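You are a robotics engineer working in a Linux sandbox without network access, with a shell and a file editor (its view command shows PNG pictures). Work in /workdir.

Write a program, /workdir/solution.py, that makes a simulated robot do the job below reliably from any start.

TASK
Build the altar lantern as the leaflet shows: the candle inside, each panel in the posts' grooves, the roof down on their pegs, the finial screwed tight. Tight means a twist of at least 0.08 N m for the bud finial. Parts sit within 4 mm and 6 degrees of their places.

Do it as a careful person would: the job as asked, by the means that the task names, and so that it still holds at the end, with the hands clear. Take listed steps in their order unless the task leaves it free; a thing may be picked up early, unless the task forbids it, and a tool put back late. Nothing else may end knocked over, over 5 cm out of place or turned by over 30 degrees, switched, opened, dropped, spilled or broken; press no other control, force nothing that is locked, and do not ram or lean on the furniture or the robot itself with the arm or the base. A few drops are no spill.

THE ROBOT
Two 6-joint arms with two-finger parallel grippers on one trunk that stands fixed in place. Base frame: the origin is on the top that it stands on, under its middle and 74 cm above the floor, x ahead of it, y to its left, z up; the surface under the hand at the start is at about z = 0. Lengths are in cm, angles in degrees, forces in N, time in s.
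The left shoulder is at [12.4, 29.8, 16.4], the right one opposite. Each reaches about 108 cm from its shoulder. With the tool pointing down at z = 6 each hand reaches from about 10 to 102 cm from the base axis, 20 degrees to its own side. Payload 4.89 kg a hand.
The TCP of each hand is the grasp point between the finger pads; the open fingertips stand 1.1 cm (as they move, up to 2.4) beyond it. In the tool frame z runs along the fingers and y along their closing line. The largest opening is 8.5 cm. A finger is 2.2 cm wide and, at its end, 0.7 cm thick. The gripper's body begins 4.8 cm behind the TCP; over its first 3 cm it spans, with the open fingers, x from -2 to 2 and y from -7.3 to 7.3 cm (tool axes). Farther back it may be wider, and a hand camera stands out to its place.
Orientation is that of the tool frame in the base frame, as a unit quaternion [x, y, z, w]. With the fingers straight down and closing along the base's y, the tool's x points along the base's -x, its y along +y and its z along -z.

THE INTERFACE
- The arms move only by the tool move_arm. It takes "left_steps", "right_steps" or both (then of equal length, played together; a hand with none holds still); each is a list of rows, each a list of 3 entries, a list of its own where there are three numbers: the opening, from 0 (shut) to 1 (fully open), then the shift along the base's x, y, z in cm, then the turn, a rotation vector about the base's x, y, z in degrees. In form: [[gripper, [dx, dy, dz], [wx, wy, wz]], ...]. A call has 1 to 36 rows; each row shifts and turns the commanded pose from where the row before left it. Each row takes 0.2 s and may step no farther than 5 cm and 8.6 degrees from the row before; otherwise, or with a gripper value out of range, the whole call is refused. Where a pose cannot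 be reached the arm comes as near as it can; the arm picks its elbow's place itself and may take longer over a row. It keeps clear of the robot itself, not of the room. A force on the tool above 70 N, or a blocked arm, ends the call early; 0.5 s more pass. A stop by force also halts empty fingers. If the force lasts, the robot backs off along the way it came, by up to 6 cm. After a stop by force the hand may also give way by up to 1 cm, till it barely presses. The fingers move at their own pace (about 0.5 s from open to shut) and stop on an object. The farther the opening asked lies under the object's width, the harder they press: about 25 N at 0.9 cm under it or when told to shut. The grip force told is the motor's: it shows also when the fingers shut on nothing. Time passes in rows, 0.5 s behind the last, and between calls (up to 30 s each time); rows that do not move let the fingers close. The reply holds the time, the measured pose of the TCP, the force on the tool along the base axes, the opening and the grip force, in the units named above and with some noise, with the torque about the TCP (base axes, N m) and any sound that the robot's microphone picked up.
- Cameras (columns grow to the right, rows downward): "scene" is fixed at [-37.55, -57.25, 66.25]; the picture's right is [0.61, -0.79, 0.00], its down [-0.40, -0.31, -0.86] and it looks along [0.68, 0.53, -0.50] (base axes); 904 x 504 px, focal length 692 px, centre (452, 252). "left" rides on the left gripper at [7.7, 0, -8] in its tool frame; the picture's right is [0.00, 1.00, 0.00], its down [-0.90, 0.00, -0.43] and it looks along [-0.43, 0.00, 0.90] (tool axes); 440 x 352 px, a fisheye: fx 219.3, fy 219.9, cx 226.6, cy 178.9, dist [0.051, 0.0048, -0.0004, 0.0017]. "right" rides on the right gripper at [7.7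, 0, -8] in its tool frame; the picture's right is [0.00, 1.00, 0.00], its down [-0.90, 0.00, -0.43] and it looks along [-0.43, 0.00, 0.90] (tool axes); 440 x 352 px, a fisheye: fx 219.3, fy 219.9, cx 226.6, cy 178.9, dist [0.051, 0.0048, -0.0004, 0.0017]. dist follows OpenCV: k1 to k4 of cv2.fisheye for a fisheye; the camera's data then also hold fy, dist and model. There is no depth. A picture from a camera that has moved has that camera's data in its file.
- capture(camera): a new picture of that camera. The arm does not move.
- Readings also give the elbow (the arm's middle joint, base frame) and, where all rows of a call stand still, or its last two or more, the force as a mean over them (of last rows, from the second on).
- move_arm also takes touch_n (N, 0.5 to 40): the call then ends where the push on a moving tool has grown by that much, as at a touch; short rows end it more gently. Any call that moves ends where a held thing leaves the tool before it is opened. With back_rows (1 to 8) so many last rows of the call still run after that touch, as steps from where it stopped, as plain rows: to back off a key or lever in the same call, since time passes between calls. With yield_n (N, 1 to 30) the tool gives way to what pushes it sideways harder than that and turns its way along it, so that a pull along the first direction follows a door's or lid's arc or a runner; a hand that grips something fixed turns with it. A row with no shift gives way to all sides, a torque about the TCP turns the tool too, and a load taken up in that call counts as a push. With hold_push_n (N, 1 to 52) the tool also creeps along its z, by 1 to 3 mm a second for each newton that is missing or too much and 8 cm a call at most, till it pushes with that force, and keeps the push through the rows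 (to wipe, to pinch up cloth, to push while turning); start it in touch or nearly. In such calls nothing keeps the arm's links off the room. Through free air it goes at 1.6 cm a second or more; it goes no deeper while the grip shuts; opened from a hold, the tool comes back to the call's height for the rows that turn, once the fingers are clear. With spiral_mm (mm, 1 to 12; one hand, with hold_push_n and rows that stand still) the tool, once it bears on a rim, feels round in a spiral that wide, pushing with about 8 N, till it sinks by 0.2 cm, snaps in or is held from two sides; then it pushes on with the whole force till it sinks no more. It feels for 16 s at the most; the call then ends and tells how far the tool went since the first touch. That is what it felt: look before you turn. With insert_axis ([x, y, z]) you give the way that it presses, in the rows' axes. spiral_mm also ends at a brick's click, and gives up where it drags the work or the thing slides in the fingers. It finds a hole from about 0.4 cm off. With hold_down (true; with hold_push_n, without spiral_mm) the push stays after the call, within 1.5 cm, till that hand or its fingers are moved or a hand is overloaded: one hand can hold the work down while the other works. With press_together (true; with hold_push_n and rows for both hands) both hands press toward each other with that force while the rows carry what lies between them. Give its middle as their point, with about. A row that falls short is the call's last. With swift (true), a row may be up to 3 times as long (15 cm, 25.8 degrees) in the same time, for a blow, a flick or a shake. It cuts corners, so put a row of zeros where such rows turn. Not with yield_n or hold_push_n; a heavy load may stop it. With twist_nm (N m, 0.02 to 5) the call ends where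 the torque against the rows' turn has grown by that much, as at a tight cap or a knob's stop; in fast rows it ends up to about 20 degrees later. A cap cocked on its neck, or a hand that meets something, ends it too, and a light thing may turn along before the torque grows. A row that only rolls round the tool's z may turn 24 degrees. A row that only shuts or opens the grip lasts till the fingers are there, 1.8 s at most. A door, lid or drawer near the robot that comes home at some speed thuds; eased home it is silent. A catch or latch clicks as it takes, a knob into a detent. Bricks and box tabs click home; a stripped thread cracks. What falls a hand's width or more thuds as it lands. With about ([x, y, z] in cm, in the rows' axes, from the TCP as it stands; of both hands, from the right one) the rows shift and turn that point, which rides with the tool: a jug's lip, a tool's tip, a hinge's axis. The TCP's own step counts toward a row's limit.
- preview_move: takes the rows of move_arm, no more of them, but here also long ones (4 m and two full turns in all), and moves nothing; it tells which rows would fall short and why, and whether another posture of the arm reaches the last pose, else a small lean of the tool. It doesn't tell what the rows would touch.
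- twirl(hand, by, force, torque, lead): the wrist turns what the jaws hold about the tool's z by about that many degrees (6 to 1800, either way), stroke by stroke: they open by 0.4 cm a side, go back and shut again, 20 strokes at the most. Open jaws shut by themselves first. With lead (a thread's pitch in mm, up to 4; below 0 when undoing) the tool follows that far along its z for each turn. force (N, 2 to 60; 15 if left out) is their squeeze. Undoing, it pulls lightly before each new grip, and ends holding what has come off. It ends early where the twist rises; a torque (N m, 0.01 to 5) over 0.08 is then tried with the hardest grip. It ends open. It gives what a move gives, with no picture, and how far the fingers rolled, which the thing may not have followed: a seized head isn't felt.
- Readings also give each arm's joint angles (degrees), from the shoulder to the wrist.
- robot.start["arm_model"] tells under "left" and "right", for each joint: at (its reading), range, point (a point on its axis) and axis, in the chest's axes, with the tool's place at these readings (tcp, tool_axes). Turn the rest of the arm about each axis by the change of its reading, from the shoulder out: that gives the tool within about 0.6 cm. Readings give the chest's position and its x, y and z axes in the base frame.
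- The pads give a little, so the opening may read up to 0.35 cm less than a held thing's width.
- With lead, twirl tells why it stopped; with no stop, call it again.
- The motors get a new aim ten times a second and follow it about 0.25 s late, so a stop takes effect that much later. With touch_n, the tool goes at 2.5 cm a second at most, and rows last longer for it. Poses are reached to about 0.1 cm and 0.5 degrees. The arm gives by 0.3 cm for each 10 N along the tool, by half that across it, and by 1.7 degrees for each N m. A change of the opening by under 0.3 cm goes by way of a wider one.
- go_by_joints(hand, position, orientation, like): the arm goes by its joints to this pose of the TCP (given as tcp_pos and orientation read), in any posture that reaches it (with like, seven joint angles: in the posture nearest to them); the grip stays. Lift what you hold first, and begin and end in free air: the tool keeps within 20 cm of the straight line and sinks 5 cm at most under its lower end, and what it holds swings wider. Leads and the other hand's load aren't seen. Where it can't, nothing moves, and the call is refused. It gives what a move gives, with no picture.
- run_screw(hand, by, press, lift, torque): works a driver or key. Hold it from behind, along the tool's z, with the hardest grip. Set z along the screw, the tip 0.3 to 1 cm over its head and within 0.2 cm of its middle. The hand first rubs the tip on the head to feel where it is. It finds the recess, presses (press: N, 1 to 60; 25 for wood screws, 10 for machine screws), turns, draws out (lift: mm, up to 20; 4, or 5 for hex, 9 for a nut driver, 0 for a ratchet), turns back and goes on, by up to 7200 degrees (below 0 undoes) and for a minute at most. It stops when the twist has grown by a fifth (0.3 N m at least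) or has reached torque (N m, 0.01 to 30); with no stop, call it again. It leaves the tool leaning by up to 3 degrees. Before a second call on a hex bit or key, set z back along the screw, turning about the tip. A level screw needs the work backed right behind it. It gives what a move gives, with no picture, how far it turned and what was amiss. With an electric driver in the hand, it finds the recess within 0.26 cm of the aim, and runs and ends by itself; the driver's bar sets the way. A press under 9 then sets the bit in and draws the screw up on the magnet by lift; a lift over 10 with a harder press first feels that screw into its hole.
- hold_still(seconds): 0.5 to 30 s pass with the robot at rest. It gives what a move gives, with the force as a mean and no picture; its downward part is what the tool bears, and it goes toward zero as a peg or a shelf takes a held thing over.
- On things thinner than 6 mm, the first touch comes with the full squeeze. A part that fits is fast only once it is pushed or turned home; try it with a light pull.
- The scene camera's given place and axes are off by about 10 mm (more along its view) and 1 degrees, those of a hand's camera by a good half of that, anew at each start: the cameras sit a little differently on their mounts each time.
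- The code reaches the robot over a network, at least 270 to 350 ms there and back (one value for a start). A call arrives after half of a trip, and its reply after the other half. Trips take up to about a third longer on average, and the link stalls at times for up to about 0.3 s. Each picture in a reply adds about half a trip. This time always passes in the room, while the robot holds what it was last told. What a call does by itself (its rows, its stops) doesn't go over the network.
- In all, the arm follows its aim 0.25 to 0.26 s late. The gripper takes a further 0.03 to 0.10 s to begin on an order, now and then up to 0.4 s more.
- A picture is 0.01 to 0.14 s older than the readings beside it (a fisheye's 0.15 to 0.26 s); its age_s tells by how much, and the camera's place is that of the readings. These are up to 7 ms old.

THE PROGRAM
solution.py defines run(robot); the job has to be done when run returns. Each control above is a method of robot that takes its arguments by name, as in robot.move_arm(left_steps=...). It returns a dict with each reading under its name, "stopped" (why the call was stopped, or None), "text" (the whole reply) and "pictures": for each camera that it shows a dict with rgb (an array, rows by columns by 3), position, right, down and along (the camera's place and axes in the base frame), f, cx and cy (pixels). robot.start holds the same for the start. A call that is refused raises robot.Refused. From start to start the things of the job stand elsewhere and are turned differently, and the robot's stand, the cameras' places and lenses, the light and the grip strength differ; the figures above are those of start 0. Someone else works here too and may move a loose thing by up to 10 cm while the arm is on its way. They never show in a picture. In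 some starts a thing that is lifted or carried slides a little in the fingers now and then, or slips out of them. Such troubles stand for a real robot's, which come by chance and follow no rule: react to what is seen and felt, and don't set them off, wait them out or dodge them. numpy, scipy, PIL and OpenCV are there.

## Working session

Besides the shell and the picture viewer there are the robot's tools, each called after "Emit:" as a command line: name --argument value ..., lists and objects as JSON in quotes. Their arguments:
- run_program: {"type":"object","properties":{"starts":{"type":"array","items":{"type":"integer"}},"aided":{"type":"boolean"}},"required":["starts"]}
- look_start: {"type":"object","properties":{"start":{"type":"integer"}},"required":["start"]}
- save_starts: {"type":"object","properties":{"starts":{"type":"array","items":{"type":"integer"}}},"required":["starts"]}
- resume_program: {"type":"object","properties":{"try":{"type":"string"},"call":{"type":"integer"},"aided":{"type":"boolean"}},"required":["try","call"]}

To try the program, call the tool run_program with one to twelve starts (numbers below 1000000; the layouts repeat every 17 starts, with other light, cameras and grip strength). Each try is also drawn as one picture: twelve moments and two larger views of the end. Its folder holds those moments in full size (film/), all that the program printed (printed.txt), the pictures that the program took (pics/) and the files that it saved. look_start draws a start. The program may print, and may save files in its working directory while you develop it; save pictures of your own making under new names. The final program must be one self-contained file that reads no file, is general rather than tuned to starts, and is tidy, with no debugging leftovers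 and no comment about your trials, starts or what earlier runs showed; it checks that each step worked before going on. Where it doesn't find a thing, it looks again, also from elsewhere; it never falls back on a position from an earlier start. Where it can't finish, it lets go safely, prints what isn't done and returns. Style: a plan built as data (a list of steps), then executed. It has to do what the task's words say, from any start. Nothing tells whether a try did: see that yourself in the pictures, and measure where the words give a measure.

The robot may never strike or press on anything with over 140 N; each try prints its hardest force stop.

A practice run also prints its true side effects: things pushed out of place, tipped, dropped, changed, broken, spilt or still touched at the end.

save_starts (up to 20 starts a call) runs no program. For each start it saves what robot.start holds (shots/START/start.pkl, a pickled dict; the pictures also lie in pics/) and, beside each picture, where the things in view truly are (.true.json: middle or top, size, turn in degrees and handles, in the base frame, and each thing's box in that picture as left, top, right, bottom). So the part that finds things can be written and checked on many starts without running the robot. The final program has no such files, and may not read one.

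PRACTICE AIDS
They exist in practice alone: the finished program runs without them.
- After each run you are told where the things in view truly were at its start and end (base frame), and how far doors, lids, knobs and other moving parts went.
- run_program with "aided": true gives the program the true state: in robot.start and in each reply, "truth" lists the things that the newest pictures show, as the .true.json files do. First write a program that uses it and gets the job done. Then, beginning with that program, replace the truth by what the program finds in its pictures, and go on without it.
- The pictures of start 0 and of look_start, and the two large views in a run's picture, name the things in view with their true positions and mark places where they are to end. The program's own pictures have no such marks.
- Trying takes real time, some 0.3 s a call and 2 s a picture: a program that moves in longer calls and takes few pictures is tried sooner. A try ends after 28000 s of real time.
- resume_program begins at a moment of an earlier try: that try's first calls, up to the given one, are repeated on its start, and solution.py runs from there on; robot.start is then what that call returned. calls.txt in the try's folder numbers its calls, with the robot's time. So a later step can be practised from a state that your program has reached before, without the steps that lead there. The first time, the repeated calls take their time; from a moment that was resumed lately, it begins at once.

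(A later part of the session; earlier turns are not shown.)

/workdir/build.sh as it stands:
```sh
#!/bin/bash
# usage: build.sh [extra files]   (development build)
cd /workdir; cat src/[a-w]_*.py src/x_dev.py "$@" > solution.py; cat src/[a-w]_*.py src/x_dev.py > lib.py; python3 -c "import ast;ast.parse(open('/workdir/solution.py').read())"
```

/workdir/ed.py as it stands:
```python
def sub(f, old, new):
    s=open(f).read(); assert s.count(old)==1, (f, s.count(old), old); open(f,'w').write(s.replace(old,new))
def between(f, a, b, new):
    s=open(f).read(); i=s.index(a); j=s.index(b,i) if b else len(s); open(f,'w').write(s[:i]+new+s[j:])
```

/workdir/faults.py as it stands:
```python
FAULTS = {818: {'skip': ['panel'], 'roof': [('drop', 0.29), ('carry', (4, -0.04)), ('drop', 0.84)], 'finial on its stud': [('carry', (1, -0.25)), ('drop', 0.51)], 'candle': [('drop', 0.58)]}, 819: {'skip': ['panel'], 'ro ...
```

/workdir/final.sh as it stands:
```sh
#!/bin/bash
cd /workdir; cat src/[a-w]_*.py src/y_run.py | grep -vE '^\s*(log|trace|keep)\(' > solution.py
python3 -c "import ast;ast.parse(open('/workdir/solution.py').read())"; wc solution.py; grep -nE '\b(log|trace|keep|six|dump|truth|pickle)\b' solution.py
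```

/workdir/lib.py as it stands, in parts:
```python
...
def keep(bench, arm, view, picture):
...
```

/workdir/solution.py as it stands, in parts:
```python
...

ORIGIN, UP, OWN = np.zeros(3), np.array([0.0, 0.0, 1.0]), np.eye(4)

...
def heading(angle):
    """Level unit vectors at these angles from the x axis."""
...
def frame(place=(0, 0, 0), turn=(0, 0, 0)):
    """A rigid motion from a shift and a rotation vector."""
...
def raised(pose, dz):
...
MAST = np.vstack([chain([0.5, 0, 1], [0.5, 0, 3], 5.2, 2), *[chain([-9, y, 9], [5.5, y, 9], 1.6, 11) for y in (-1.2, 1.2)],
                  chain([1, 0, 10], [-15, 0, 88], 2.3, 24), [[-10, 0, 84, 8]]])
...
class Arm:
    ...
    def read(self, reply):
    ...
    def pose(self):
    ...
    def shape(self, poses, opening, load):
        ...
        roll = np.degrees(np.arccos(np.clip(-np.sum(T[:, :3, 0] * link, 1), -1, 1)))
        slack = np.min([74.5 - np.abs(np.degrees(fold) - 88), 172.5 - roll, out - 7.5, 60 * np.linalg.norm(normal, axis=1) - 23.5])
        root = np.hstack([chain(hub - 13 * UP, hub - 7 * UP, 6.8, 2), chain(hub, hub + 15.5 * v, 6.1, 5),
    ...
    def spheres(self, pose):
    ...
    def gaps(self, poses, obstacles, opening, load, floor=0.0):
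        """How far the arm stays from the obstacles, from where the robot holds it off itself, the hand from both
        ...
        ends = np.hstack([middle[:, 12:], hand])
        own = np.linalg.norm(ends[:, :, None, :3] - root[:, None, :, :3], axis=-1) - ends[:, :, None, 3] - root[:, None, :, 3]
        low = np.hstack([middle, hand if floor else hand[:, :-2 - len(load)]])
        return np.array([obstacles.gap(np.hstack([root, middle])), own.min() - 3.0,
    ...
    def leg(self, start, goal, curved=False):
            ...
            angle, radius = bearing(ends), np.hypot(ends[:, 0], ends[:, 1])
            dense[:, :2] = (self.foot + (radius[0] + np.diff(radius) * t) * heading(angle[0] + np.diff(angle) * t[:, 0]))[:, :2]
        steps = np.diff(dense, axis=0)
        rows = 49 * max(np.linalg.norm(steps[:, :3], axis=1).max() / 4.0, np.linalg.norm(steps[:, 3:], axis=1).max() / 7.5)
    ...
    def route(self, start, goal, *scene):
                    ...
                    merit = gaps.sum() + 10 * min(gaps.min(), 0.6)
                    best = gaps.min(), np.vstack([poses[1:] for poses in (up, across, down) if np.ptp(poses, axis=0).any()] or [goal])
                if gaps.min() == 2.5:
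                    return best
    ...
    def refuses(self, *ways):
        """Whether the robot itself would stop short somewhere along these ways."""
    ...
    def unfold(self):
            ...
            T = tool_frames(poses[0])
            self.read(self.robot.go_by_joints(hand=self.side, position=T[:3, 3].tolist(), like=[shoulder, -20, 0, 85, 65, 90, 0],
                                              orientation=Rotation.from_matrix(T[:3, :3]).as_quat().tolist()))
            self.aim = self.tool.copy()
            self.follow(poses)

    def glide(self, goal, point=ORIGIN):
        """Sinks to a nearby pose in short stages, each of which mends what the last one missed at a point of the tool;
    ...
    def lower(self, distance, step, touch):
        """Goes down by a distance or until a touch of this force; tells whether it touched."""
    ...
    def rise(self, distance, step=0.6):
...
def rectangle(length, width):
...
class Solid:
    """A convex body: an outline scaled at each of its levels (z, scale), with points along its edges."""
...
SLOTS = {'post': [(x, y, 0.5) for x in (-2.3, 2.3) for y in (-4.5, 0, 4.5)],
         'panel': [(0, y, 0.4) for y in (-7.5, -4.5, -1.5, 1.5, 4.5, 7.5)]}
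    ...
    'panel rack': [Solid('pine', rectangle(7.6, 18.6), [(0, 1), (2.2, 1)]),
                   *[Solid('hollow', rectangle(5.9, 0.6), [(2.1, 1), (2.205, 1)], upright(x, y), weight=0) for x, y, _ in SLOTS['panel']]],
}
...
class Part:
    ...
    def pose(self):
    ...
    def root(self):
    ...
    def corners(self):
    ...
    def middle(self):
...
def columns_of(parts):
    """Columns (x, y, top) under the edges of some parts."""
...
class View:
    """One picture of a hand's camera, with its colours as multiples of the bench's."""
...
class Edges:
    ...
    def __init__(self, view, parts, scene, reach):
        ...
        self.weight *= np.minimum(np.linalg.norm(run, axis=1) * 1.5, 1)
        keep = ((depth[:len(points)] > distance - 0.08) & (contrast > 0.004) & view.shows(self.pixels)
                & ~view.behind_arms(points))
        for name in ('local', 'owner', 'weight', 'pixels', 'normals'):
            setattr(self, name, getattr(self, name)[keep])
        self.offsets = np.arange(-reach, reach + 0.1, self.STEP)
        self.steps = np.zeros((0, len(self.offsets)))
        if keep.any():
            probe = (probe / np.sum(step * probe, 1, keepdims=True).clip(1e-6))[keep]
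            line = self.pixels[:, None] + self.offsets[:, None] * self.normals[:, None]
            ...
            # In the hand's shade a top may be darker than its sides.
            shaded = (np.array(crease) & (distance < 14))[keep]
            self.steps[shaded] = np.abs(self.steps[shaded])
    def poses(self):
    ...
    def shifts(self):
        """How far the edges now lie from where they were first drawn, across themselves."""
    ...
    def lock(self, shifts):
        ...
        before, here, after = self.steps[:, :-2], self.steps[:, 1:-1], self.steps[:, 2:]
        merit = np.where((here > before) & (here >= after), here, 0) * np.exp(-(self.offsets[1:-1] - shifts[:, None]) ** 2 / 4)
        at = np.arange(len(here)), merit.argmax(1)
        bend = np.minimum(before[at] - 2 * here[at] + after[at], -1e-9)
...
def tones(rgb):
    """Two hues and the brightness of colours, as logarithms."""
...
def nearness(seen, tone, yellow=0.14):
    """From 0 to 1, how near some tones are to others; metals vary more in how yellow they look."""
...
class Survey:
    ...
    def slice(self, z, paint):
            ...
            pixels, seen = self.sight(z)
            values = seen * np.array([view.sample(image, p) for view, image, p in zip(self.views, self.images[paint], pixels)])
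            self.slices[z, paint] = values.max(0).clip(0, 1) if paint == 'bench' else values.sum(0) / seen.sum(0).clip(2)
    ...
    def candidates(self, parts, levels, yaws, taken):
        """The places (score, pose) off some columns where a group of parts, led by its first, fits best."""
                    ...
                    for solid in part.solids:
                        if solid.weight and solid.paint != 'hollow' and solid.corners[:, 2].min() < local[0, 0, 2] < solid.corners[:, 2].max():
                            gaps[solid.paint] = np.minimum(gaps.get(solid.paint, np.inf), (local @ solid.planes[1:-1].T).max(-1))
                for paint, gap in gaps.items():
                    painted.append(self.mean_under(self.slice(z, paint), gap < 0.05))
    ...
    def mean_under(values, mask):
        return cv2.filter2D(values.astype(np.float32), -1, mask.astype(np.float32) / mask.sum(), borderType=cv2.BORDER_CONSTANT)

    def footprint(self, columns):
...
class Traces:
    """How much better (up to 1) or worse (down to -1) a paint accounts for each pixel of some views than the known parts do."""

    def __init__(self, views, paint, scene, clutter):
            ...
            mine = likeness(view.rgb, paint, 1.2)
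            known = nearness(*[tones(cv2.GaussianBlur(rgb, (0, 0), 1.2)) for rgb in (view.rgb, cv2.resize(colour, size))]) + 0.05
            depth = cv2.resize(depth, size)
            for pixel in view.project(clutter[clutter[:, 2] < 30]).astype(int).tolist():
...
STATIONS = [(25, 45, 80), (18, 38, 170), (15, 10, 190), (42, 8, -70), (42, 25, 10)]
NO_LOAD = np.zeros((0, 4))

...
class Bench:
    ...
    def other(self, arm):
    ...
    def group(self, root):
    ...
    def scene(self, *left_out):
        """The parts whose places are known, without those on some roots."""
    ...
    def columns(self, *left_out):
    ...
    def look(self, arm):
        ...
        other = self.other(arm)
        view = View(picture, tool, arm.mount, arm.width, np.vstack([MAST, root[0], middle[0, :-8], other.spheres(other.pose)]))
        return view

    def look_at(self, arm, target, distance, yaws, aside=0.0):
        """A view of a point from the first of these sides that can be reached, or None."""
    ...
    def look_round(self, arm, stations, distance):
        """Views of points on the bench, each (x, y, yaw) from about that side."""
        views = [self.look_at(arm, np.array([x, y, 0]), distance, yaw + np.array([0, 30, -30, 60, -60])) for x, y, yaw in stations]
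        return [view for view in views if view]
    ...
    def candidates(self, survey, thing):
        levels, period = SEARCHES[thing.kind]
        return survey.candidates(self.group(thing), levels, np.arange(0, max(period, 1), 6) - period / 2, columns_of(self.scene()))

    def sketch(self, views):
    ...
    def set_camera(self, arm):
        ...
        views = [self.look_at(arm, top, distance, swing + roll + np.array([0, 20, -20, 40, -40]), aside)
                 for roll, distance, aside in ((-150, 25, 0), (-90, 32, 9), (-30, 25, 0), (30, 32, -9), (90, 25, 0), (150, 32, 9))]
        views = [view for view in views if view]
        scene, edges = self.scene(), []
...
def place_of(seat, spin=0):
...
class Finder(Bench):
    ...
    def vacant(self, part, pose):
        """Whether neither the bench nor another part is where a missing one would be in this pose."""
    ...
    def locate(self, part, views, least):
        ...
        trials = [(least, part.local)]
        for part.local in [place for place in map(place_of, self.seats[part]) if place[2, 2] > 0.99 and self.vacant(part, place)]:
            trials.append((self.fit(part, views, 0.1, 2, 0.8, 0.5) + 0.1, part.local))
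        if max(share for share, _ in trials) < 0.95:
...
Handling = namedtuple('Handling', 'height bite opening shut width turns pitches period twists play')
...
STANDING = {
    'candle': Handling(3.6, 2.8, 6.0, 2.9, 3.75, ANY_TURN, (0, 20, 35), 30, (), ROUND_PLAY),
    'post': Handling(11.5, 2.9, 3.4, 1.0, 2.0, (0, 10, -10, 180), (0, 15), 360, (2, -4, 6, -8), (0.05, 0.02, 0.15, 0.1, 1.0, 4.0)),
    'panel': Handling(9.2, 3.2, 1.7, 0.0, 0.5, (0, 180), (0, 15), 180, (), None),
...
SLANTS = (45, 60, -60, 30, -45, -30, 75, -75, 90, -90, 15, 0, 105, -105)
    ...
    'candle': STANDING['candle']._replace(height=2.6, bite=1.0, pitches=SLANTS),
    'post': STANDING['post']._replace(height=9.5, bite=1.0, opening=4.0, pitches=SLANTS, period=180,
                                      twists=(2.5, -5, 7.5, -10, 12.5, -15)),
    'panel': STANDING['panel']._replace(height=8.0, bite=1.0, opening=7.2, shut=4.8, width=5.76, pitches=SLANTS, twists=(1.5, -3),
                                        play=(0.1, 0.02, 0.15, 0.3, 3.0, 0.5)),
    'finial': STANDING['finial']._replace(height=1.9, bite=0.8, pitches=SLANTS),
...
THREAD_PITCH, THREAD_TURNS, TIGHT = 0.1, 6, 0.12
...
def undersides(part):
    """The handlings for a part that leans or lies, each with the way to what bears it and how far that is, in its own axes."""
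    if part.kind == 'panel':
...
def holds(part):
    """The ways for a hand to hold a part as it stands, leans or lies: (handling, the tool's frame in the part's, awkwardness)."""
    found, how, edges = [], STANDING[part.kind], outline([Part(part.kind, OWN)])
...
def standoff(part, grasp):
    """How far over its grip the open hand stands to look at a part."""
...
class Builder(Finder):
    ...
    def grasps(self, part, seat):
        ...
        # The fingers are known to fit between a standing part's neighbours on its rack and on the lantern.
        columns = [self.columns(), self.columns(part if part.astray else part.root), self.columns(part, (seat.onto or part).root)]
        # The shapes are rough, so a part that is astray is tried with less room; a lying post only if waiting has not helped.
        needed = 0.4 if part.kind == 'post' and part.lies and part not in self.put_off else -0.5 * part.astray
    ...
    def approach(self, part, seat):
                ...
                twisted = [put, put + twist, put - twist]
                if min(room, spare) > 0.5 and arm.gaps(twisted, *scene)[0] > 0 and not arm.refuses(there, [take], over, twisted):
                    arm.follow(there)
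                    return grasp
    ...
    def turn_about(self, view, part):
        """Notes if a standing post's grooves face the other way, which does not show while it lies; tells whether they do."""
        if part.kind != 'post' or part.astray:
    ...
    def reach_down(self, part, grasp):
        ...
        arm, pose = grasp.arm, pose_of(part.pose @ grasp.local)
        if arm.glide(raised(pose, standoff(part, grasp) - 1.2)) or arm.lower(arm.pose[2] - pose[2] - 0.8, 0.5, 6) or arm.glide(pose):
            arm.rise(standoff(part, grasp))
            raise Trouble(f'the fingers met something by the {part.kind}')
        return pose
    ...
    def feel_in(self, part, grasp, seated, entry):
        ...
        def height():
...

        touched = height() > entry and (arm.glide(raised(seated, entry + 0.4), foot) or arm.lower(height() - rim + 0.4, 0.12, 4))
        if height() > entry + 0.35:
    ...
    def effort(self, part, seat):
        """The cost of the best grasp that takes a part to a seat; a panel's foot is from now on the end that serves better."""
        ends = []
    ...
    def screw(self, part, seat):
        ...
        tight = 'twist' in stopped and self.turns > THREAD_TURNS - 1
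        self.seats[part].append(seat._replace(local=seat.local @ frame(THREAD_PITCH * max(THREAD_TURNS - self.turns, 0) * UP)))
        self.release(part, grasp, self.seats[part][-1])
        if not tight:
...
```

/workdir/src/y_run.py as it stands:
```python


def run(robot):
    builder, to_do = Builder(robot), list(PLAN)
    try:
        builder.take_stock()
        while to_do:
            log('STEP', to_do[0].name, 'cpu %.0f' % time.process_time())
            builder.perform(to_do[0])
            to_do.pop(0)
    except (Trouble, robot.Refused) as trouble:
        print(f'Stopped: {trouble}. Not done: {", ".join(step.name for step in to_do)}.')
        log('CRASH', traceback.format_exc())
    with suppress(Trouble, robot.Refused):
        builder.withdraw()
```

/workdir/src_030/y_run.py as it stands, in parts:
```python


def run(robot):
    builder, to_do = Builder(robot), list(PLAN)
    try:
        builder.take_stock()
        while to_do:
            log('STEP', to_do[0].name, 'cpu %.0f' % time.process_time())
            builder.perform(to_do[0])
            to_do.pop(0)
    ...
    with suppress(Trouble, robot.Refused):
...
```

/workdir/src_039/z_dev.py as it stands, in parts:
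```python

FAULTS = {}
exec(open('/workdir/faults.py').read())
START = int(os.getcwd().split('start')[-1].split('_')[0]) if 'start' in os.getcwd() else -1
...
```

```bash
cd /workdir; cp solution.py /tmp/before.py; python3 - <<'E'
from ed import *
def brk(f, line_part, at, indent):
    s=open(f).read(); lines=s.split('\n'); idx=[i for i,l in enumerate(lines) if line_part in l]
    assert len(idx)==1,(f,line_part,idx)
    l=lines[idx[0]]; k=l.index(at); assert l.count(at)==1,(l,at)
    pad=indent if isinstance(indent,int) else l.index(indent)+len(indent)
    lines[idx[0]]=l[:k].rstrip()+'\n'+' '*pad+l[k:]
    open(f,'w').write('\n'.join(lines))
A,C,D,E,F,FF,G=['src/%s.py'%n for n in 'b_arm c_shapes d_sight e_survey f_bench f_find g_build'.split()]
brk(A,'slack = np.min([74.5','60 * np.linalg.norm(normal','np.min([')
sub(A,"""        own = np.linalg.norm(ends[:, :, None, :3] - root[:, None, :, :3], axis=-1) - ends[:, :, None, 3] - root[:, None, :, 3]
""","""        apart = np.linalg.norm(ends[:, :, None, :3] - root[:, None, :, :3], axis=-1)
        own = apart - ends[:, :, None, 3] - root[:, None, :, 3]
""")
sub(A,"""            dense[:, :2] = (self.foot + (radius[0] + np.diff(radius) * t) * heading(angle[0] + np.diff(angle) * t[:, 0]))[:, :2]
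""","""            arc = (radius[0] + np.diff(radius) * t) * heading(angle[0] + np.diff(angle) * t[:, 0])
            dense[:, :2] = (self.foot + arc)[:, :2]
""")
sub(A,"""                    best = gaps.min(), np.vstack([poses[1:] for poses in (up, across, down) if np.ptp(poses, axis=0).any()] or [goal])
""","""                    legs = [poses[1:] for poses in (up, across, down) if np.ptp(poses, axis=0).any()]
                    best = gaps.min(), np.vstack(legs or [goal])
""")
sub(A,"""            self.read(self.robot.go_by_joints(hand=self.side, position=T[:3, 3].tolist(), like=[shoulder, -20, 0, 85, 65, 90, 0],
                                              orientation=Rotation.from_matrix(T[:3, :3]).as_quat().tolist()))
""","""            self.read(self.robot.go_by_joints(hand=self.side, position=T[:3, 3].tolist(),
                                              orientation=Rotation.from_matrix(T[:3, :3]).as_quat().tolist(),
                                              like=[shoulder, -20, 0, 85, 65, 90, 0]))
""")
brk(C,"*[Solid('hollow', rectangle(5.9","for x, y, _ in SLOTS",'*[')
sub(D,"""        merit = np.where((here > before) & (here >= after), here, 0) * np.exp(-(self.offsets[1:-1] - shifts[:, None]) ** 2 / 4)
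""","""        peaks = np.where((here > before) & (here >= after), here, 0)
        merit = peaks * np.exp(-(self.offsets[1:-1] - shifts[:, None]) ** 2 / 4)
""")
s=open(D).read()
for a,b in (("keep = ((depth","seen = ((depth"),("name)[keep]","name)[seen]"),("if keep.any","if seen.any"),("1e-6))[keep]","1e-6))[seen]"),("< 14))[keep]","< 14))[seen]")):
    assert s.count(a)==1,a; s=s.replace(a,b)
open(D,'w').write(s)
brk(E,'values = seen * np.array([view.sample','for view, image, p in','np.array([')
sub(E,"""                        if solid.weight and solid.paint != 'hollow' and solid.corners[:, 2].min() < local[0, 0, 2] < solid.corners[:, 2].max():
                            gaps[solid.paint] = np.minimum(gaps.get(solid.paint, np.inf), (local @ solid.planes[1:-1].T).max(-1))
""","""                        cut = solid.corners[:, 2].min() < local[0, 0, 2] < solid.corners[:, 2].max()
                        if cut and solid.weight and solid.paint != 'hollow':
                            gap = (local @ solid.planes[1:-1].T).max(-1)
                            gaps[solid.paint] = np.minimum(gaps.get(solid.paint, np.inf), gap)
""")
sub(E,"""        return cv2.filter2D(values.astype(np.float32), -1, mask.astype(np.float32) / mask.sum(), borderType=cv2.BORDER_CONSTANT)
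""","""        kernel = mask.astype(np.float32) / mask.sum()
        return cv2.filter2D(values.astype(np.float32), -1, kernel, borderType=cv2.BORDER_CONSTANT)
""")
sub(E,"How much better (up to 1) or worse (down to -1) a paint accounts for each pixel of some views than the known parts do.","How much better (up to 1) or worse (down to -1) a paint accounts for each pixel than the known parts do.")
sub(E,"""            known = nearness(*[tones(cv2.GaussianBlur(rgb, (0, 0), 1.2)) for rgb in (view.rgb, cv2.resize(colour, size))]) + 0.05
""","""            both = [tones(cv2.GaussianBlur(rgb, (0, 0), 1.2)) for rgb in (view.rgb, cv2.resize(colour, size))]
            known = nearness(*both) + 0.05
""")
sub(F,"""        view = View(picture, tool, arm.mount, arm.width, np.vstack([MAST, root[0], middle[0, :-8], other.spheres(other.pose)]))
""","""        body = np.vstack([MAST, root[0], middle[0, :-8], other.spheres(other.pose)])
        view = View(picture, tool, arm.mount, arm.width, body)
""")
brk(F,'views = [self.look_at(arm, np.array([x, y, 0])','for x, y, yaw in stations','views = [')
sub(F,"""        return survey.candidates(self.group(thing), levels, np.arange(0, max(period, 1), 6) - period / 2, columns_of(self.scene()))
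""","""        yaws = np.arange(0, max(period, 1), 6) - period / 2
        return survey.candidates(self.group(thing), levels, yaws, columns_of(self.scene()))
""")
sub(F,"""                 for roll, distance, aside in ((-150, 25, 0), (-90, 32, 9), (-30, 25, 0), (30, 32, -9), (90, 25, 0), (150, 32, 9))]
""","""                 for roll, distance, aside in ROUND_THE_BASE]
""")
sub(F,"""NO_LOAD = np""","""ROUND_THE_BASE = [(-150, 25, 0), (-90, 32, 9), (-30, 25, 0), (30, 32, -9), (90, 25, 0), (150, 32, 9)]
NO_LOAD = np""")
sub(FF,"""        for part.local in [place for place in map(place_of, self.seats[part]) if place[2, 2] > 0.99 and self.vacant(part, place)]:
""","""        places = [place_of(seat) for seat in self.seats[part]]
        for part.local in [place for place in places if place[2, 2] > 0.99 and self.vacant(part, place)]:
""")
brk(G,"'post': Handling(11.5","(0.05, 0.02, 0.15",'Handling(')
sub(G,"""pitches=SLANTS, twists=(1.5, -3),
                                        play=(0.1,""","""pitches=SLANTS,
                                        twists=(1.5, -3), play=(0.1,""")
sub(G,"The handlings for a part that leans or lies, each with the way to what bears it and how far that is, in its own axes.","The handlings for a part that leans or lies, each with the way (in its axes) and the distance to what bears it.")
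sub(G,"The ways for a hand to hold a part as it stands, leans or lies: (handling, the tool's frame in the part's, awkwardness).","The ways to hold a part as it stands, leans or lies: (handling, the tool's frame in the part's, awkwardness).")
brk(G,"columns = [self.columns(), self.columns(part if","self.columns(part, (seat",'columns = [')
sub(G,"# The shapes are rough, so a part that is astray is tried with less room; a lying post only if waiting has not helped.","# The shapes are rough, so a part that is astray gets less room; a lying post only if waiting has not helped.")
sub(G,"""                if min(room, spare) > 0.5 and arm.gaps(twisted, *scene)[0] > 0 and not arm.refuses(there, [take], over, twisted):
""","""                clear = min(room, spare) > 0.5 and arm.gaps(twisted, *scene)[0] > 0
                if clear and not arm.refuses(there, [take], over, twisted):
""")
sub(G,"Notes if a standing post's grooves face the other way, which does not show while it lies; tells whether they do.","Notes if a standing post's grooves face the other way, which hardly shows while it lies; tells if they do.")
sub(G,"""        if arm.glide(raised(pose, standoff(part, grasp) - 1.2)) or arm.lower(arm.pose[2] - pose[2] - 0.8, 0.5, 6) or arm.glide(pose):
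            arm.rise(standoff(part, grasp))
""","""        over = standoff(part, grasp)
        if arm.glide(raised(pose, over - 1.2)) or arm.lower(arm.pose[2] - pose[2] - 0.8, 0.5, 6) or arm.glide(pose):
            arm.rise(over)
""")
brk(G,"touched = height() > entry and (arm.glide","or arm.lower(height() - rim",'entry and (')
sub(G,"The cost of the best grasp that takes a part to a seat; a panel's foot is from now on the end that serves better.","The cost of the best grasp that takes a part to a seat; a panel's foot becomes the end that serves better.")
sub(G,"""        self.seats[part].append(seat._replace(local=seat.local @ frame(THREAD_PITCH * max(THREAD_TURNS - self.turns, 0) * UP)))
""","""        short = THREAD_PITCH * max(THREAD_TURNS - self.turns, 0)
        self.seats[part].append(seat._replace(local=seat.local @ frame(short * UP)))
""")
E
./final.sh; awk 'length>125 {print FILENAME": "FNR": "length": "$0}' solution.py; diff /tmp/before.py solution.py | grep '^>' | cut -c1-140
```

```text
 1823 11195 93554 solution.py
777:    red, green, blue = np.moveaxis(np.log(np.asarray(rgb, np.float32) + 0.03), -1, 0)
>         slack = np.min([74.5 - np.abs(np.degrees(fold) - 88), 172.5 - roll, out - 7.5,
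>                         60 * np.linalg.norm(normal, axis=1) - 23.5])
>         apart = np.linalg.norm(ends[:, :, None, :3] - root[:, None, :, :3], axis=-1)
>         own = apart - ends[:, :, None, 3] - root[:, None, :, 3]
>             arc = (radius[0] + np.diff(radius) * t) * heading(angle[0] + np.diff(angle) * t[:, 0])
>             dense[:, :2] = (self.foot + arc)[:, :2]
>                     legs = [poses[1:] for poses in (up, across, down) if np.ptp(poses, axis=0).any()]
>                     best = gaps.min(), np.vstack(legs or [goal])
>             self.read(self.robot.go_by_joints(hand=self.side, position=T[:3, 3].tolist(),
>                                               orientation=Rotation.from_matrix(T[:3, :3]).as_quat().tolist(),
>                                               like=[shoulder, -20, 0, 85, 65, 90, 0]))
>                    *[Solid('hollow', rectangle(5.9, 0.6), [(2.1, 1), (2.205, 1)], upright(x, y), weight=0)
>                      for x, y, _ in SLOTS['panel']]],
>         seen = ((depth[:len(points)] > distance - 0.08) & (contrast > 0.004) & view.shows(self.pixels)
>             setattr(self, name, getattr(self, name)[seen])
>         if seen.any():
>             probe = (probe / np.sum(step * probe, 1, keepdims=True).clip(1e-6))[seen]
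>             shaded = (np.array(crease) & (distance < 14))[seen]
>         peaks = np.where((here > before) & (here >= after), here, 0)
>         merit = peaks * np.exp(-(self.offsets[1:-1] - shifts[:, None]) ** 2 / 4)
>             values = seen * np.array([view.sample(image, p)
>                                       for view, image, p in zip(self.views, self.images[paint], pixels)])
>                         cut = solid.corners[:, 2].min() < local[0, 0, 2] < solid.corners[:, 2].max()
>                         if cut and solid.weight and solid.paint != 'hollow':
>                             gap = (local @ solid.planes[1:-1].T).max(-1)
>                             gaps[solid.paint] = np.minimum(gaps.get(solid.paint, np.inf), gap)
>         kernel = mask.astype(np.float32) / mask.sum()
>         return cv2.filter2D(values.astype(np.float32), -1, kernel, borderType=cv2.BORDER_CONSTANT)
>     """How much better (up to 1) or worse (down to -1) a paint accounts for each pixel than the known parts do."""
>             both = [tones(cv2.GaussianBlur(rgb, (0, 0), 1.2)) for rgb in (view.rgb, cv2.resize(colour, size))]
>             known = nearness(*both) + 0.05
> ROUND_THE_BASE = [(-150, 25, 0), (-90, 32, 9), (-30, 25, 0), (30, 32, -9), (90, 25, 0), (150, 32, 9)]
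>         body = np.vstack([MAST, root[0], middle[0, :-8], other.spheres(other.pose)])
>         view = View(picture, tool, arm.mount, arm.width, body)
>         views = [self.look_at(arm, np.array([x, y, 0]), distance, yaw + np.array([0, 30, -30, 60, -60]))
>                  for x, y, yaw in stations]
>         yaws = np.arange(0, max(period, 1), 6) - period / 2
>         return survey.candidates(self.group(thing), levels, yaws, columns_of(self.scene()))
>                  for roll, distance, aside in ROUND_THE_BASE]
>         places = [place_of(seat) for seat in self.seats[part]]
>         for part.local in [place for place in places if place[2, 2] > 0.99 and self.vacant(part, place)]:
>     'post': Handling(11.5, 2.9, 3.4, 1.0, 2.0, (0, 10, -10, 180), (0, 15), 360, (2, -4, 6, -8),
>                      (0.05, 0.02, 0.15, 0.1, 1.0, 4.0)),
>     'panel': STANDING['panel']._replace(height=8.0, bite=1.0, opening=7.2, shut=4.8, width=5.76, pitches=SLANTS,
>                                         twists=(1.5, -3), play=(0.1, 0.02, 0.15, 0.3, 3.0, 0.5)),
>     """The handlings for a part that leans or lies, each with the way (in its axes) and the distance to what bears it."""
>     """The ways to hold a part as it stands, leans or lies: (handling, the tool's frame in the part's, awkwardness)."""
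>         columns = [self.columns(), self.columns(part if part.astray else part.root),
>                    self.columns(part, (seat.onto or part).root)]
>         # The shapes are rough, so a part that is astray gets less room; a lying post only if waiting has not helped.
>                 clear = min(room, spare) > 0.5 and arm.gaps(twisted, *scene)[0] > 0
>                 if clear and not arm.refuses(there, [take], over, twisted):
>         """Notes if a standing post's grooves face the other way, which hardly shows while it lies; tells if they do."""
>         over = standoff(part, grasp)
>         if arm.glide(raised(pose, over - 1.2)) or arm.lower(arm.pose[2] - pose[2] - 0.8, 0.5, 6) or arm.glide(pose):
>             arm.rise(over)
>         touched = height() > entry and (arm.glide(raised(seated, entry + 0.4), foot)
>                                         or arm.lower(height() - rim + 0.4, 0.12, 4))
>         """The cost of the best grasp that takes a part to a seat; a panel's foot becomes the end that serves better."""
>         short = THREAD_PITCH * max(THREAD_TURNS - self.turns, 0)
>         self.seats[part].append(seat._replace(local=seat.local @ frame(short * UP)))
```

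```bash
cd /workdir; python3 - <<'E'
import numpy as np
r=np.random.default_rng(77)
F={}
def d(): return ('drop',round(float(r.uniform(0.15,0.95)),2))
def c(): return ('carry',(int(r.integers(1,6)),round(float(r.uniform(-0.3,0.3)),2)))
for s in range(824,830):
    f={'candle':[c() if s%2 else d()],'roof':[d() if s%2 else c()],'finial on its stud':[c() if s%2 else d()]}
    if s<827:
        for n in r.choice(6,2,replace=False): f[f'panel {n+1}']=[c() if r.random()<0.5 else d()]
    else:
        f['skip']=['panel']; f['roof'].append(('drop',0.97)); f['finial on its stud'].append(d())
    F[s]=f
open('faults.py','w').write('FAULTS = '+repr(F)+'\n'); print(F)
E
./build.sh src/y_run.py src/z_dev.py; df -h /workdir | tail -1
```

```text
{824: {'candle': [('drop', 0.78)], 'roof': [('carry', (4, -0.15))], 'finial on its stud': [('drop', 0.42)], 'panel 6': [('carry', (2, -0.25))], 'panel 3': [('carry', (5, 0.17))]}, 825: {'candle': [('carry', (4, 0.06))], 'roof': [('drop', 0.25)], 'finial on its stud': [('carry', (4, -0.08))], 'panel 6': [('drop', 0.28)], 'panel 4': [('drop', 0.28)]}, 826: {'candle': [('drop', 0.42)], 'roof': [('carry', (5, -0.09))], 'finial on its stud': [('drop', 0.46)], 'panel 4': [('drop', 0.21)], 'panel 1': [('carry', (1, -0.3))]}, 827: {'candle': [('carry', (5, -0.25))], 'roof': [('drop', 0.18), ('drop', 0.97)], 'finial on its stud': [('carry', (3, 0.19)), ('drop', 0.32)], 'skip': ['panel']}, 828: {'candle': [('drop', 0.8)], 'roof': [('carry', (5, 0.18)), ('drop', 0.97)], 'finial on its stud': [('drop', 0.5), ('drop', 0.69)], 'skip': ['panel']}, 829: {'candle': [('carry', (2, 0.28))], 'roof': [('drop', 0.32), ('drop', 0.97)], 'finial on its stud': [('carry', (4, -0.25)), ('drop', 0.52)], 'skip': ['panel']}}
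/dev/vda        252G  3.8G   78G   5% /
```

Emit:
run_program --starts '[824,825,826,827,828,829]' --aided true

```text
start 824: the program ran to its end; ended at 298 s after 125 calls; force stops 0; side effects: none; picture: runs/040_start824/film.png
truly, at the start (base frame, cm): lantern base middle [29.1, 1.2, 2.0], turned -166.0 degrees; battery candle middle [29.2, -39.0, 3.1], turned -85.0 degrees; lantern post middle [26.3, 28.1, 7.0], turned -36.0 degrees; pierced panel middle [39.9, 29.9, 5.4], turned 21.0 degrees; lantern post middle [30.0, 25.4, 7.0], turned -36.0 degrees; pierced panel middle [40.9, 27.1, 5.4], turned 21.0 degrees; lantern post middle [23.7, 24.5, 7.0], turned -36.0 degrees; pierced panel middle [42.0, 24.3, 5.4], turned 21.0 degrees; lantern post middle [27.4, 21.8, 7.0], turned -36.0 degrees; pierced panel middle [43.1, 21.5, 5.4], turned 21.0 degrees; lantern post middle [21.0, 20.8, 7.0], turned -36.0 degrees; pierced panel middle [44.2, 18.7, 5.4], turned 21.0 degrees; lantern post middle [24.8, 18.1, 7.0], turned -36.0 degrees; pierced panel middle [45.3, 15.9, 5.4], turned 21.0 degrees; lantern roof middle [32.0, -21.2, 3.2], turned -104.0 degrees; bud finial middle [11.9, -29.0, 2.1], turned -20.0 degrees
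truly, at the end (base frame, cm): lantern base middle [29.1, 1.2, 2.0], turned -166.0 degrees; battery candle middle [29.4, -9.0, 1.9], turned -72.0 degrees; lantern post middle [26.3, 28.1, 7.0], turned -36.0 degrees; pierced panel middle [39.9, 29.9, 5.4], turned 21.0 degrees; lantern post middle [30.0, 25.4, 7.0], turned -36.0 degrees; pierced panel middle [40.9, 27.1, 5.4], turned 21.0 degrees; lantern post middle [23.7, 24.5, 7.0], turned -36.0 degrees; pierced panel middle [42.0, 24.3, 5.4], turned 21.0 degrees; lantern post middle [27.4, 21.8, 7.0], turned -36.0 degrees; pierced panel middle [43.1, 21.5, 5.4], turned 21.0 degrees; lantern post middle [21.0, 20.8, 7.0], turned -36.0 degrees; pierced panel middle [44.2, 18.7, 5.4], turned 21.0 degrees; lantern post middle [24.8, 18.1, 7.0], turned -36.0 degrees; pierced panel middle [45.3, 15.9, 5.4], turned 21.0 degrees; lantern roof middle [32.0, -21.2, 3.2], turned -104.0 degrees; bud finial middle [11.9, -29.0, 2.1], turned -20.0 degrees
candle: it slipped out of the fingers
candle: no arm can take the candle to its place
candle: no arm can take the candle to its place
candle: no arm can take the candle to its place
candle: no arm can take the candle to its place
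candle: no arm can take the candle to its place
Stopped: candle keeps failing. Not done: candle, post 1, post 2, post 3, post 4, post 5, post 6, panel 1, panel 2, panel 3, panel 4, panel 5, panel 6, roof, finial on its stud, finial tight.

start 825: the program ran to its end; ended at 1620 s after 813 calls; force stops 0; side effects: none; picture: runs/040_start825/film.png
truly, at the start (base frame, cm): lantern base middle [39.0, -0.4, 2.0], turned 28.0 degrees; battery candle middle [16.8, -33.5, 3.1], turned 93.0 degrees; lantern post middle [18.3, 17.8, 7.0], turned -36.0 degrees; pierced panel middle [42.2, 31.9, 5.4], turned -4.0 degrees; lantern post middle [22.1, 15.1, 7.0], turned -36.0 degrees; pierced panel middle [41.9, 28.9, 5.4], turned -4.0 degrees; lantern post middle [15.7, 14.1, 7.0], turned -36.0 degrees; pierced panel middle [41.7, 25.9, 5.4], turned -4.0 degrees; lantern post middle [19.4, 11.4, 7.0], turned -36.0 degrees; pierced panel middle [41.5, 22.9, 5.4], turned -4.0 degrees; lantern post middle [13.1, 10.5, 7.0], turned -36.0 degrees; pierced panel middle [41.3, 20.0, 5.4], turned -4.0 degrees; lantern post middle [16.8, 7.8, 7.0], turned -36.0 degrees; pierced panel middle [41.1, 17.0, 5.4], turned -4.0 degrees; lantern roof middle [37.8, -30.3, 3.2], turned -67.0 degrees; bud finial middle [15.9, -26.6, 2.1], turned -127.0 degrees
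truly, at the end (base frame, cm): lantern base middle [39.1, -0.4, 2.0], turned 28.0 degrees; lantern post middle [39.3, 6.2, 7.8], turned 88.0 degrees; lantern post middle [38.8, -7.0, 7.8], turned -92.0 degrees; pierced panel middle [36.0, -5.3, 8.2], turned -32.0 degrees; pierced panel middle [33.3, -0.3, 8.2], turned 88.0 degrees; lantern post middle [33.2, -3.5, 7.8], turned -152.0 degrees; pierced panel middle [36.3, 4.6, 8.2], turned 28.0 degrees; lantern post middle [33.5, 3.1, 7.8], turned 148.0 degrees; lantern roof middle [39.0, -0.5, 16.5], turned -32.0 degrees; bud finial middle [39.0, -0.5, 20.6], turned -96.0 degrees; lantern leaflet middle [61.9, -1.0, 13.3], turned -90.0 degrees
candle: it slipped out of the fingers
panel 4: it slipped out of the fingers
panel 6: it slipped out of the fingers
roof: it slipped out of the fingers
finial on its stud: it slipped out of the fingers

start 826: the program ran to its end; ended at 1619 s after 835 calls; force stops 0; side effects: none; picture: runs/040_start826/film.png
truly, at the start (base frame, cm): lantern base middle [37.6, -2.6, 2.0], turned -72.0 degrees; battery candle middle [23.0, -4.1, 3.1], turned 59.0 degrees; lantern post middle [12.4, 16.9, 7.0], turned 17.0 degrees; pierced panel middle [39.1, 28.2, 5.4], turned -26.0 degrees; lantern post middle [16.8, 18.2, 7.0], turned 17.0 degrees; pierced panel middle [37.8, 25.5, 5.4], turned -26.0 degrees; lantern post middle [13.7, 12.6, 7.0], turned 17.0 degrees; pierced panel middle [36.4, 22.9, 5.4], turned -26.0 degrees; lantern post middle [18.1, 13.9, 7.0], turned 17.0 degrees; pierced panel middle [35.1, 20.2, 5.4], turned -26.0 degrees; lantern post middle [15.0, 8.3, 7.0], turned 17.0 degrees; pierced panel middle [33.7, 17.5, 5.4],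 turned -26.0 degrees; lantern post middle [19.4, 9.6, 7.0], turned 17.0 degrees; pierced panel middle [32.4, 14.8, 5.4], turned -26.0 degrees; lantern roof middle [34.6, -31.2, 3.2], turned -146.0 degrees; bud finial middle [16.2, -28.5, 2.1], turned 110.0 degrees
truly, at the end (base frame, cm): lantern base middle [37.6, -2.6, 2.0], turned -73.0 degrees; lantern post middle [35.6, 3.7, 7.8], turned 107.0 degrees; lantern post middle [39.5, -8.9, 7.8], turned -73.0 degrees; pierced panel middle [36.3, -8.2, 8.2], turned -13.0 degrees; pierced panel middle [32.1, -4.2, 8.2], turned 107.0 degrees; lantern post middle [33.1, -7.4, 7.8], turned -133.0 degrees; pierced panel middle [33.4, 1.3, 8.2], turned -132.0 degrees; lantern post middle [31.1, -1.1, 7.8], turned 167.0 degrees; lantern roof middle [37.5, -2.6, 16.5], turned -133.0 degrees; bud finial middle [37.5, -2.6, 20.6], turned 97.0 degrees; lantern leaflet middle [60.7, -2.9, 13.3], turned -89.0 degrees; panel block middle [35.7, 22.0, 1.1], turned -113.0 degrees
candle: it slipped out of the fingers
panel 1: it slipped out of the fingers
panel 1: the panel slid in the fingers
panel 4: it slipped out of the fingers
roof: it slipped out of the fingers
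finial on its stud: it slipped out of the fingers

start 827: the program ran to its end; ended at 1266 s after 592 calls; force stops 0; side effects: none; picture: runs/040_start827/film.png
truly, at the start (base frame, cm): lantern base middle [24.6, -3.2, 2.0], turned 48.0 degrees; battery candle middle [9.1, 3.9, 3.1], turned -84.0 degrees; lantern post middle [18.6, 21.4, 7.0], turned 1.0 degrees; pierced panel middle [31.4, 30.7, 5.4], turned 8.0 degrees; lantern post middle [23.2, 21.5, 7.0], turned 1.0 degrees; pierced panel middle [31.8, 27.7, 5.4], turned 8.0 degrees; lantern post middle [18.7, 16.9, 7.0], turned 1.0 degrees; pierced panel middle [32.3, 24.8, 5.4], turned 8.0 degrees; lantern post middle [23.3, 17.0, 7.0], turned 1.0 degrees; pierced panel middle [32.7, 21.8, 5.4], turned 8.0 degrees; lantern post middle [18.9, 12.4, 7.0], turned 1.0 degrees; pierced panel middle [33.1, 18.8, 5.4], turned 8.0 degrees; lantern post middle [23.5, 12.5, 7.0], turned 1.0 degrees; pierced panel middle [33.5, 15.9, 5.4], turned 8.0 degrees; lantern roof middle [23.1, -29.1, 3.2], turned 0.0 degrees; bud finial middle [8.3, -14.1, 2.1], turned 52.0 degrees
truly, at the end (base frame, cm): lantern base middle [24.7, -3.2, 2.0], turned 48.0 degrees; battery candle middle [24.7, -3.2, 6.3], turned 147.0 degrees; pierced panel middle [31.4, 30.7, 5.4], turned 8.0 degrees; lantern post middle [26.7, -9.5, 7.8], turned -72.0 degrees; pierced panel middle [31.8, 27.7, 5.4], turned 8.0 degrees; pierced panel middle [32.3, 24.8, 5.4], turned 8.0 degrees; lantern post middle [20.3, -8.1, 7.8], turned -132.0 degrees; pierced panel middle [32.7, 21.8, 5.4], turned 8.0 degrees; pierced panel middle [33.1, 18.8, 5.4], turned 8.0 degrees; lantern post middle [18.2, -1.8, 7.8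], turned 168.0 degrees; pierced panel middle [33.5, 15.9, 5.4], turned 8.0 degrees; lantern roof middle [24.7, -3.2, 16.5], turned -13.0 degrees; bud finial middle [24.7, -3.2, 20.6], turned -19.0 degrees; lantern leaflet middle [49.6, 4.6, 13.3], turned -88.0 degrees; post block middle [21.0, 17.0, 1.2], turned -88.0 degrees
candle: it slipped out of the fingers
candle: the right arm has no clear way
roof: it slipped out of the fingers
roof: it slipped out of the fingers
finial on its stud: it slipped out of the fingers
finial on its stud: it slipped out of the fingers

start 828: the program ran to its end; ended at 1168 s after 561 calls; force stops 0; side effects: none; picture: runs/040_start828/film.png
truly, at the start (base frame, cm): lantern base middle [24.5, -3.1, 2.0], turned 159.0 degrees; battery candle middle [18.4, -25.9, 3.1], turned -108.0 degrees; lantern post middle [25.3, 25.3, 7.0], turned -18.0 degrees; pierced panel middle [38.6, 26.6, 5.4], turned -3.0 degrees; lantern post middle [29.6, 23.9, 7.0], turned -18.0 degrees; pierced panel middle [38.5, 23.6, 5.4], turned -3.0 degrees; lantern post middle [23.9, 21.0, 7.0], turned -18.0 degrees; pierced panel middle [38.3, 20.6, 5.4], turned -3.0 degrees; lantern post middle [28.2, 19.6, 7.0], turned -18.0 degrees; pierced panel middle [38.2, 17.6, 5.4], turned -3.0 degrees; lantern post middle [22.5, 16.7, 7.0], turned -18.0 degrees; pierced panel middle [38.1, 14.6, 5.4], turned -3.0 degrees; lantern post middle [26.8, 15.3, 7.0], turned -18.0 degrees; pierced panel middle [37.9, 11.6, 5.4], turned -3.0 degrees; lantern roof middle [40.0, -29.3, 3.2], turned 102.0 degrees; bud finial middle [17.3, -32.8, 2.1], turned -119.0 degrees
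truly, at the end (base frame, cm): lantern base middle [24.5, -3.1, 2.0], turned 159.0 degrees; battery candle middle [24.6, -3.2, 6.3], turned -87.0 degrees; lantern post middle [23.5, 3.4, 7.8], turned 99.0 degrees; pierced panel middle [38.6, 26.6, 5.4], turned -3.0 degrees; lantern post middle [25.5, -9.6, 7.8], turned -81.0 degrees; pierced panel middle [38.5, 23.6, 5.4], turned -3.0 degrees; lantern post middle [29.7, 1.0, 7.8], turned 39.0 degrees; pierced panel middle [38.3, 20.6, 5.4], turned -3.0 degrees; lantern post middle [19.4, -7.3, 7.8], turned -141.0 degrees; pierced panel middle [38.2, 17.6, 5.4], turned -3.0 degrees; lantern post middle [30.7, -5.5, 7.8], turned -21.0 degrees; pierced panel middle [38.1, 14.6, 5.4], turned -3.0 degrees; lantern post middle [18.3, -0.7, 7.8], turned 159.0 degrees; pierced panel middle [37.9, 11.6, 5.4], turned -3.0 degrees; lantern roof middle [24.5, -3.1, 16.5], turned 98.0 degrees; bud finial middle [24.5, -3.1, 20.6], turned 20.0 degrees
candle: it slipped out of the fingers
roof: it slipped out of the fingers
roof: it slipped out of the fingers
finial on its stud: it slipped out of the fingers
finial on its stud: it slipped out of the fingers

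start 829: the program ran to its end; ended at 353 s after 172 calls; force stops 0; side effects: none; picture: runs/040_start829/film.png
truly, at the start (base frame, cm): lantern base middle [13.8, 14.8, 2.0], turned -105.0 degrees; battery candle middle [46.8, 13.8, 3.1], turned 22.0 degrees; lantern post middle [27.6, 47.2, 7.0], turned -15.0 degrees; pierced panel middle [43.3, 45.9, 5.4], turned -1.0 degrees; lantern post middle [32.0, 46.0, 7.0], turned -15.0 degrees; pierced panel middle [43.3, 42.9, 5.4], turned -1.0 degrees; lantern post middle [26.4, 42.8, 7.0], turned -15.0 degrees; pierced panel middle [43.2, 39.9, 5.4], turned -1.0 degrees; lantern post middle [30.9, 41.6, 7.0], turned -15.0 degrees; pierced panel middle [43.1, 36.9, 5.4], turned -1.0 degrees; lantern post middle [25.3, 38.5, 7.0], turned -15.0 degrees; pierced panel middle [43.1, 33.9, 5.4], turned -1.0 degrees; lantern post middle [29.7, 37.3, 7.0], turned -15.0 degrees; pierced panel middle [43.0, 30.9, 5.4], turned -1.0 degrees; lantern roof middle [38.7, -3.2, 3.2], turned 24.0 degrees; bud finial middle [25.1, -19.2, 2.1], turned 60.0 degrees
truly, at the end (base frame, cm): lantern base middle [13.8, 14.8, 2.0], turned -105.0 degrees; battery candle middle [46.0, 4.1, 1.9], turned -129.0 degrees; lantern post middle [27.6, 47.2, 7.0], turned -15.0 degrees; pierced panel middle [43.3, 45.9, 5.4], turned -1.0 degrees; lantern post middle [32.0, 46.0, 7.0], turned -15.0 degrees; pierced panel middle [43.3, 42.9, 5.4], turned -1.0 degrees; lantern post middle [26.4, 42.8, 7.0], turned -15.0 degrees; pierced panel middle [43.2, 39.9, 5.4], turned -1.0 degrees; lantern post middle [30.9, 41.6, 7.0], turned -15.0 degrees; pierced panel middle [43.1, 36.9, 5.4], turned -1.0 degrees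; lantern post middle [25.3, 38.5, 7.0], turned -15.0 degrees; pierced panel middle [43.1, 33.9, 5.4], turned -1.0 degrees; lantern post middle [29.7, 37.3, 7.0], turned -15.0 degrees; pierced panel middle [43.0, 30.9, 5.4], turned -1.0 degrees; lantern roof middle [38.7, -3.2, 3.2], turned 24.0 degrees; bud finial middle [25.1, -19.2, 2.1], turned 60.0 degrees
candle: it slipped out of the fingers
candle: the fingers met something by the candle
candle: the fingers met something by the candle
candle: the fingers met something by the candle
candle: the fingers met something by the candle
candle: the fingers met something by the candle
Stopped: candle keeps failing. Not done: candle, post 1, post 2, post 3, post 4, post 5, post 6, panel 1, panel 2, panel 3, panel 4, panel 5, panel 6, roof, finial on its stud, finial tight.
```

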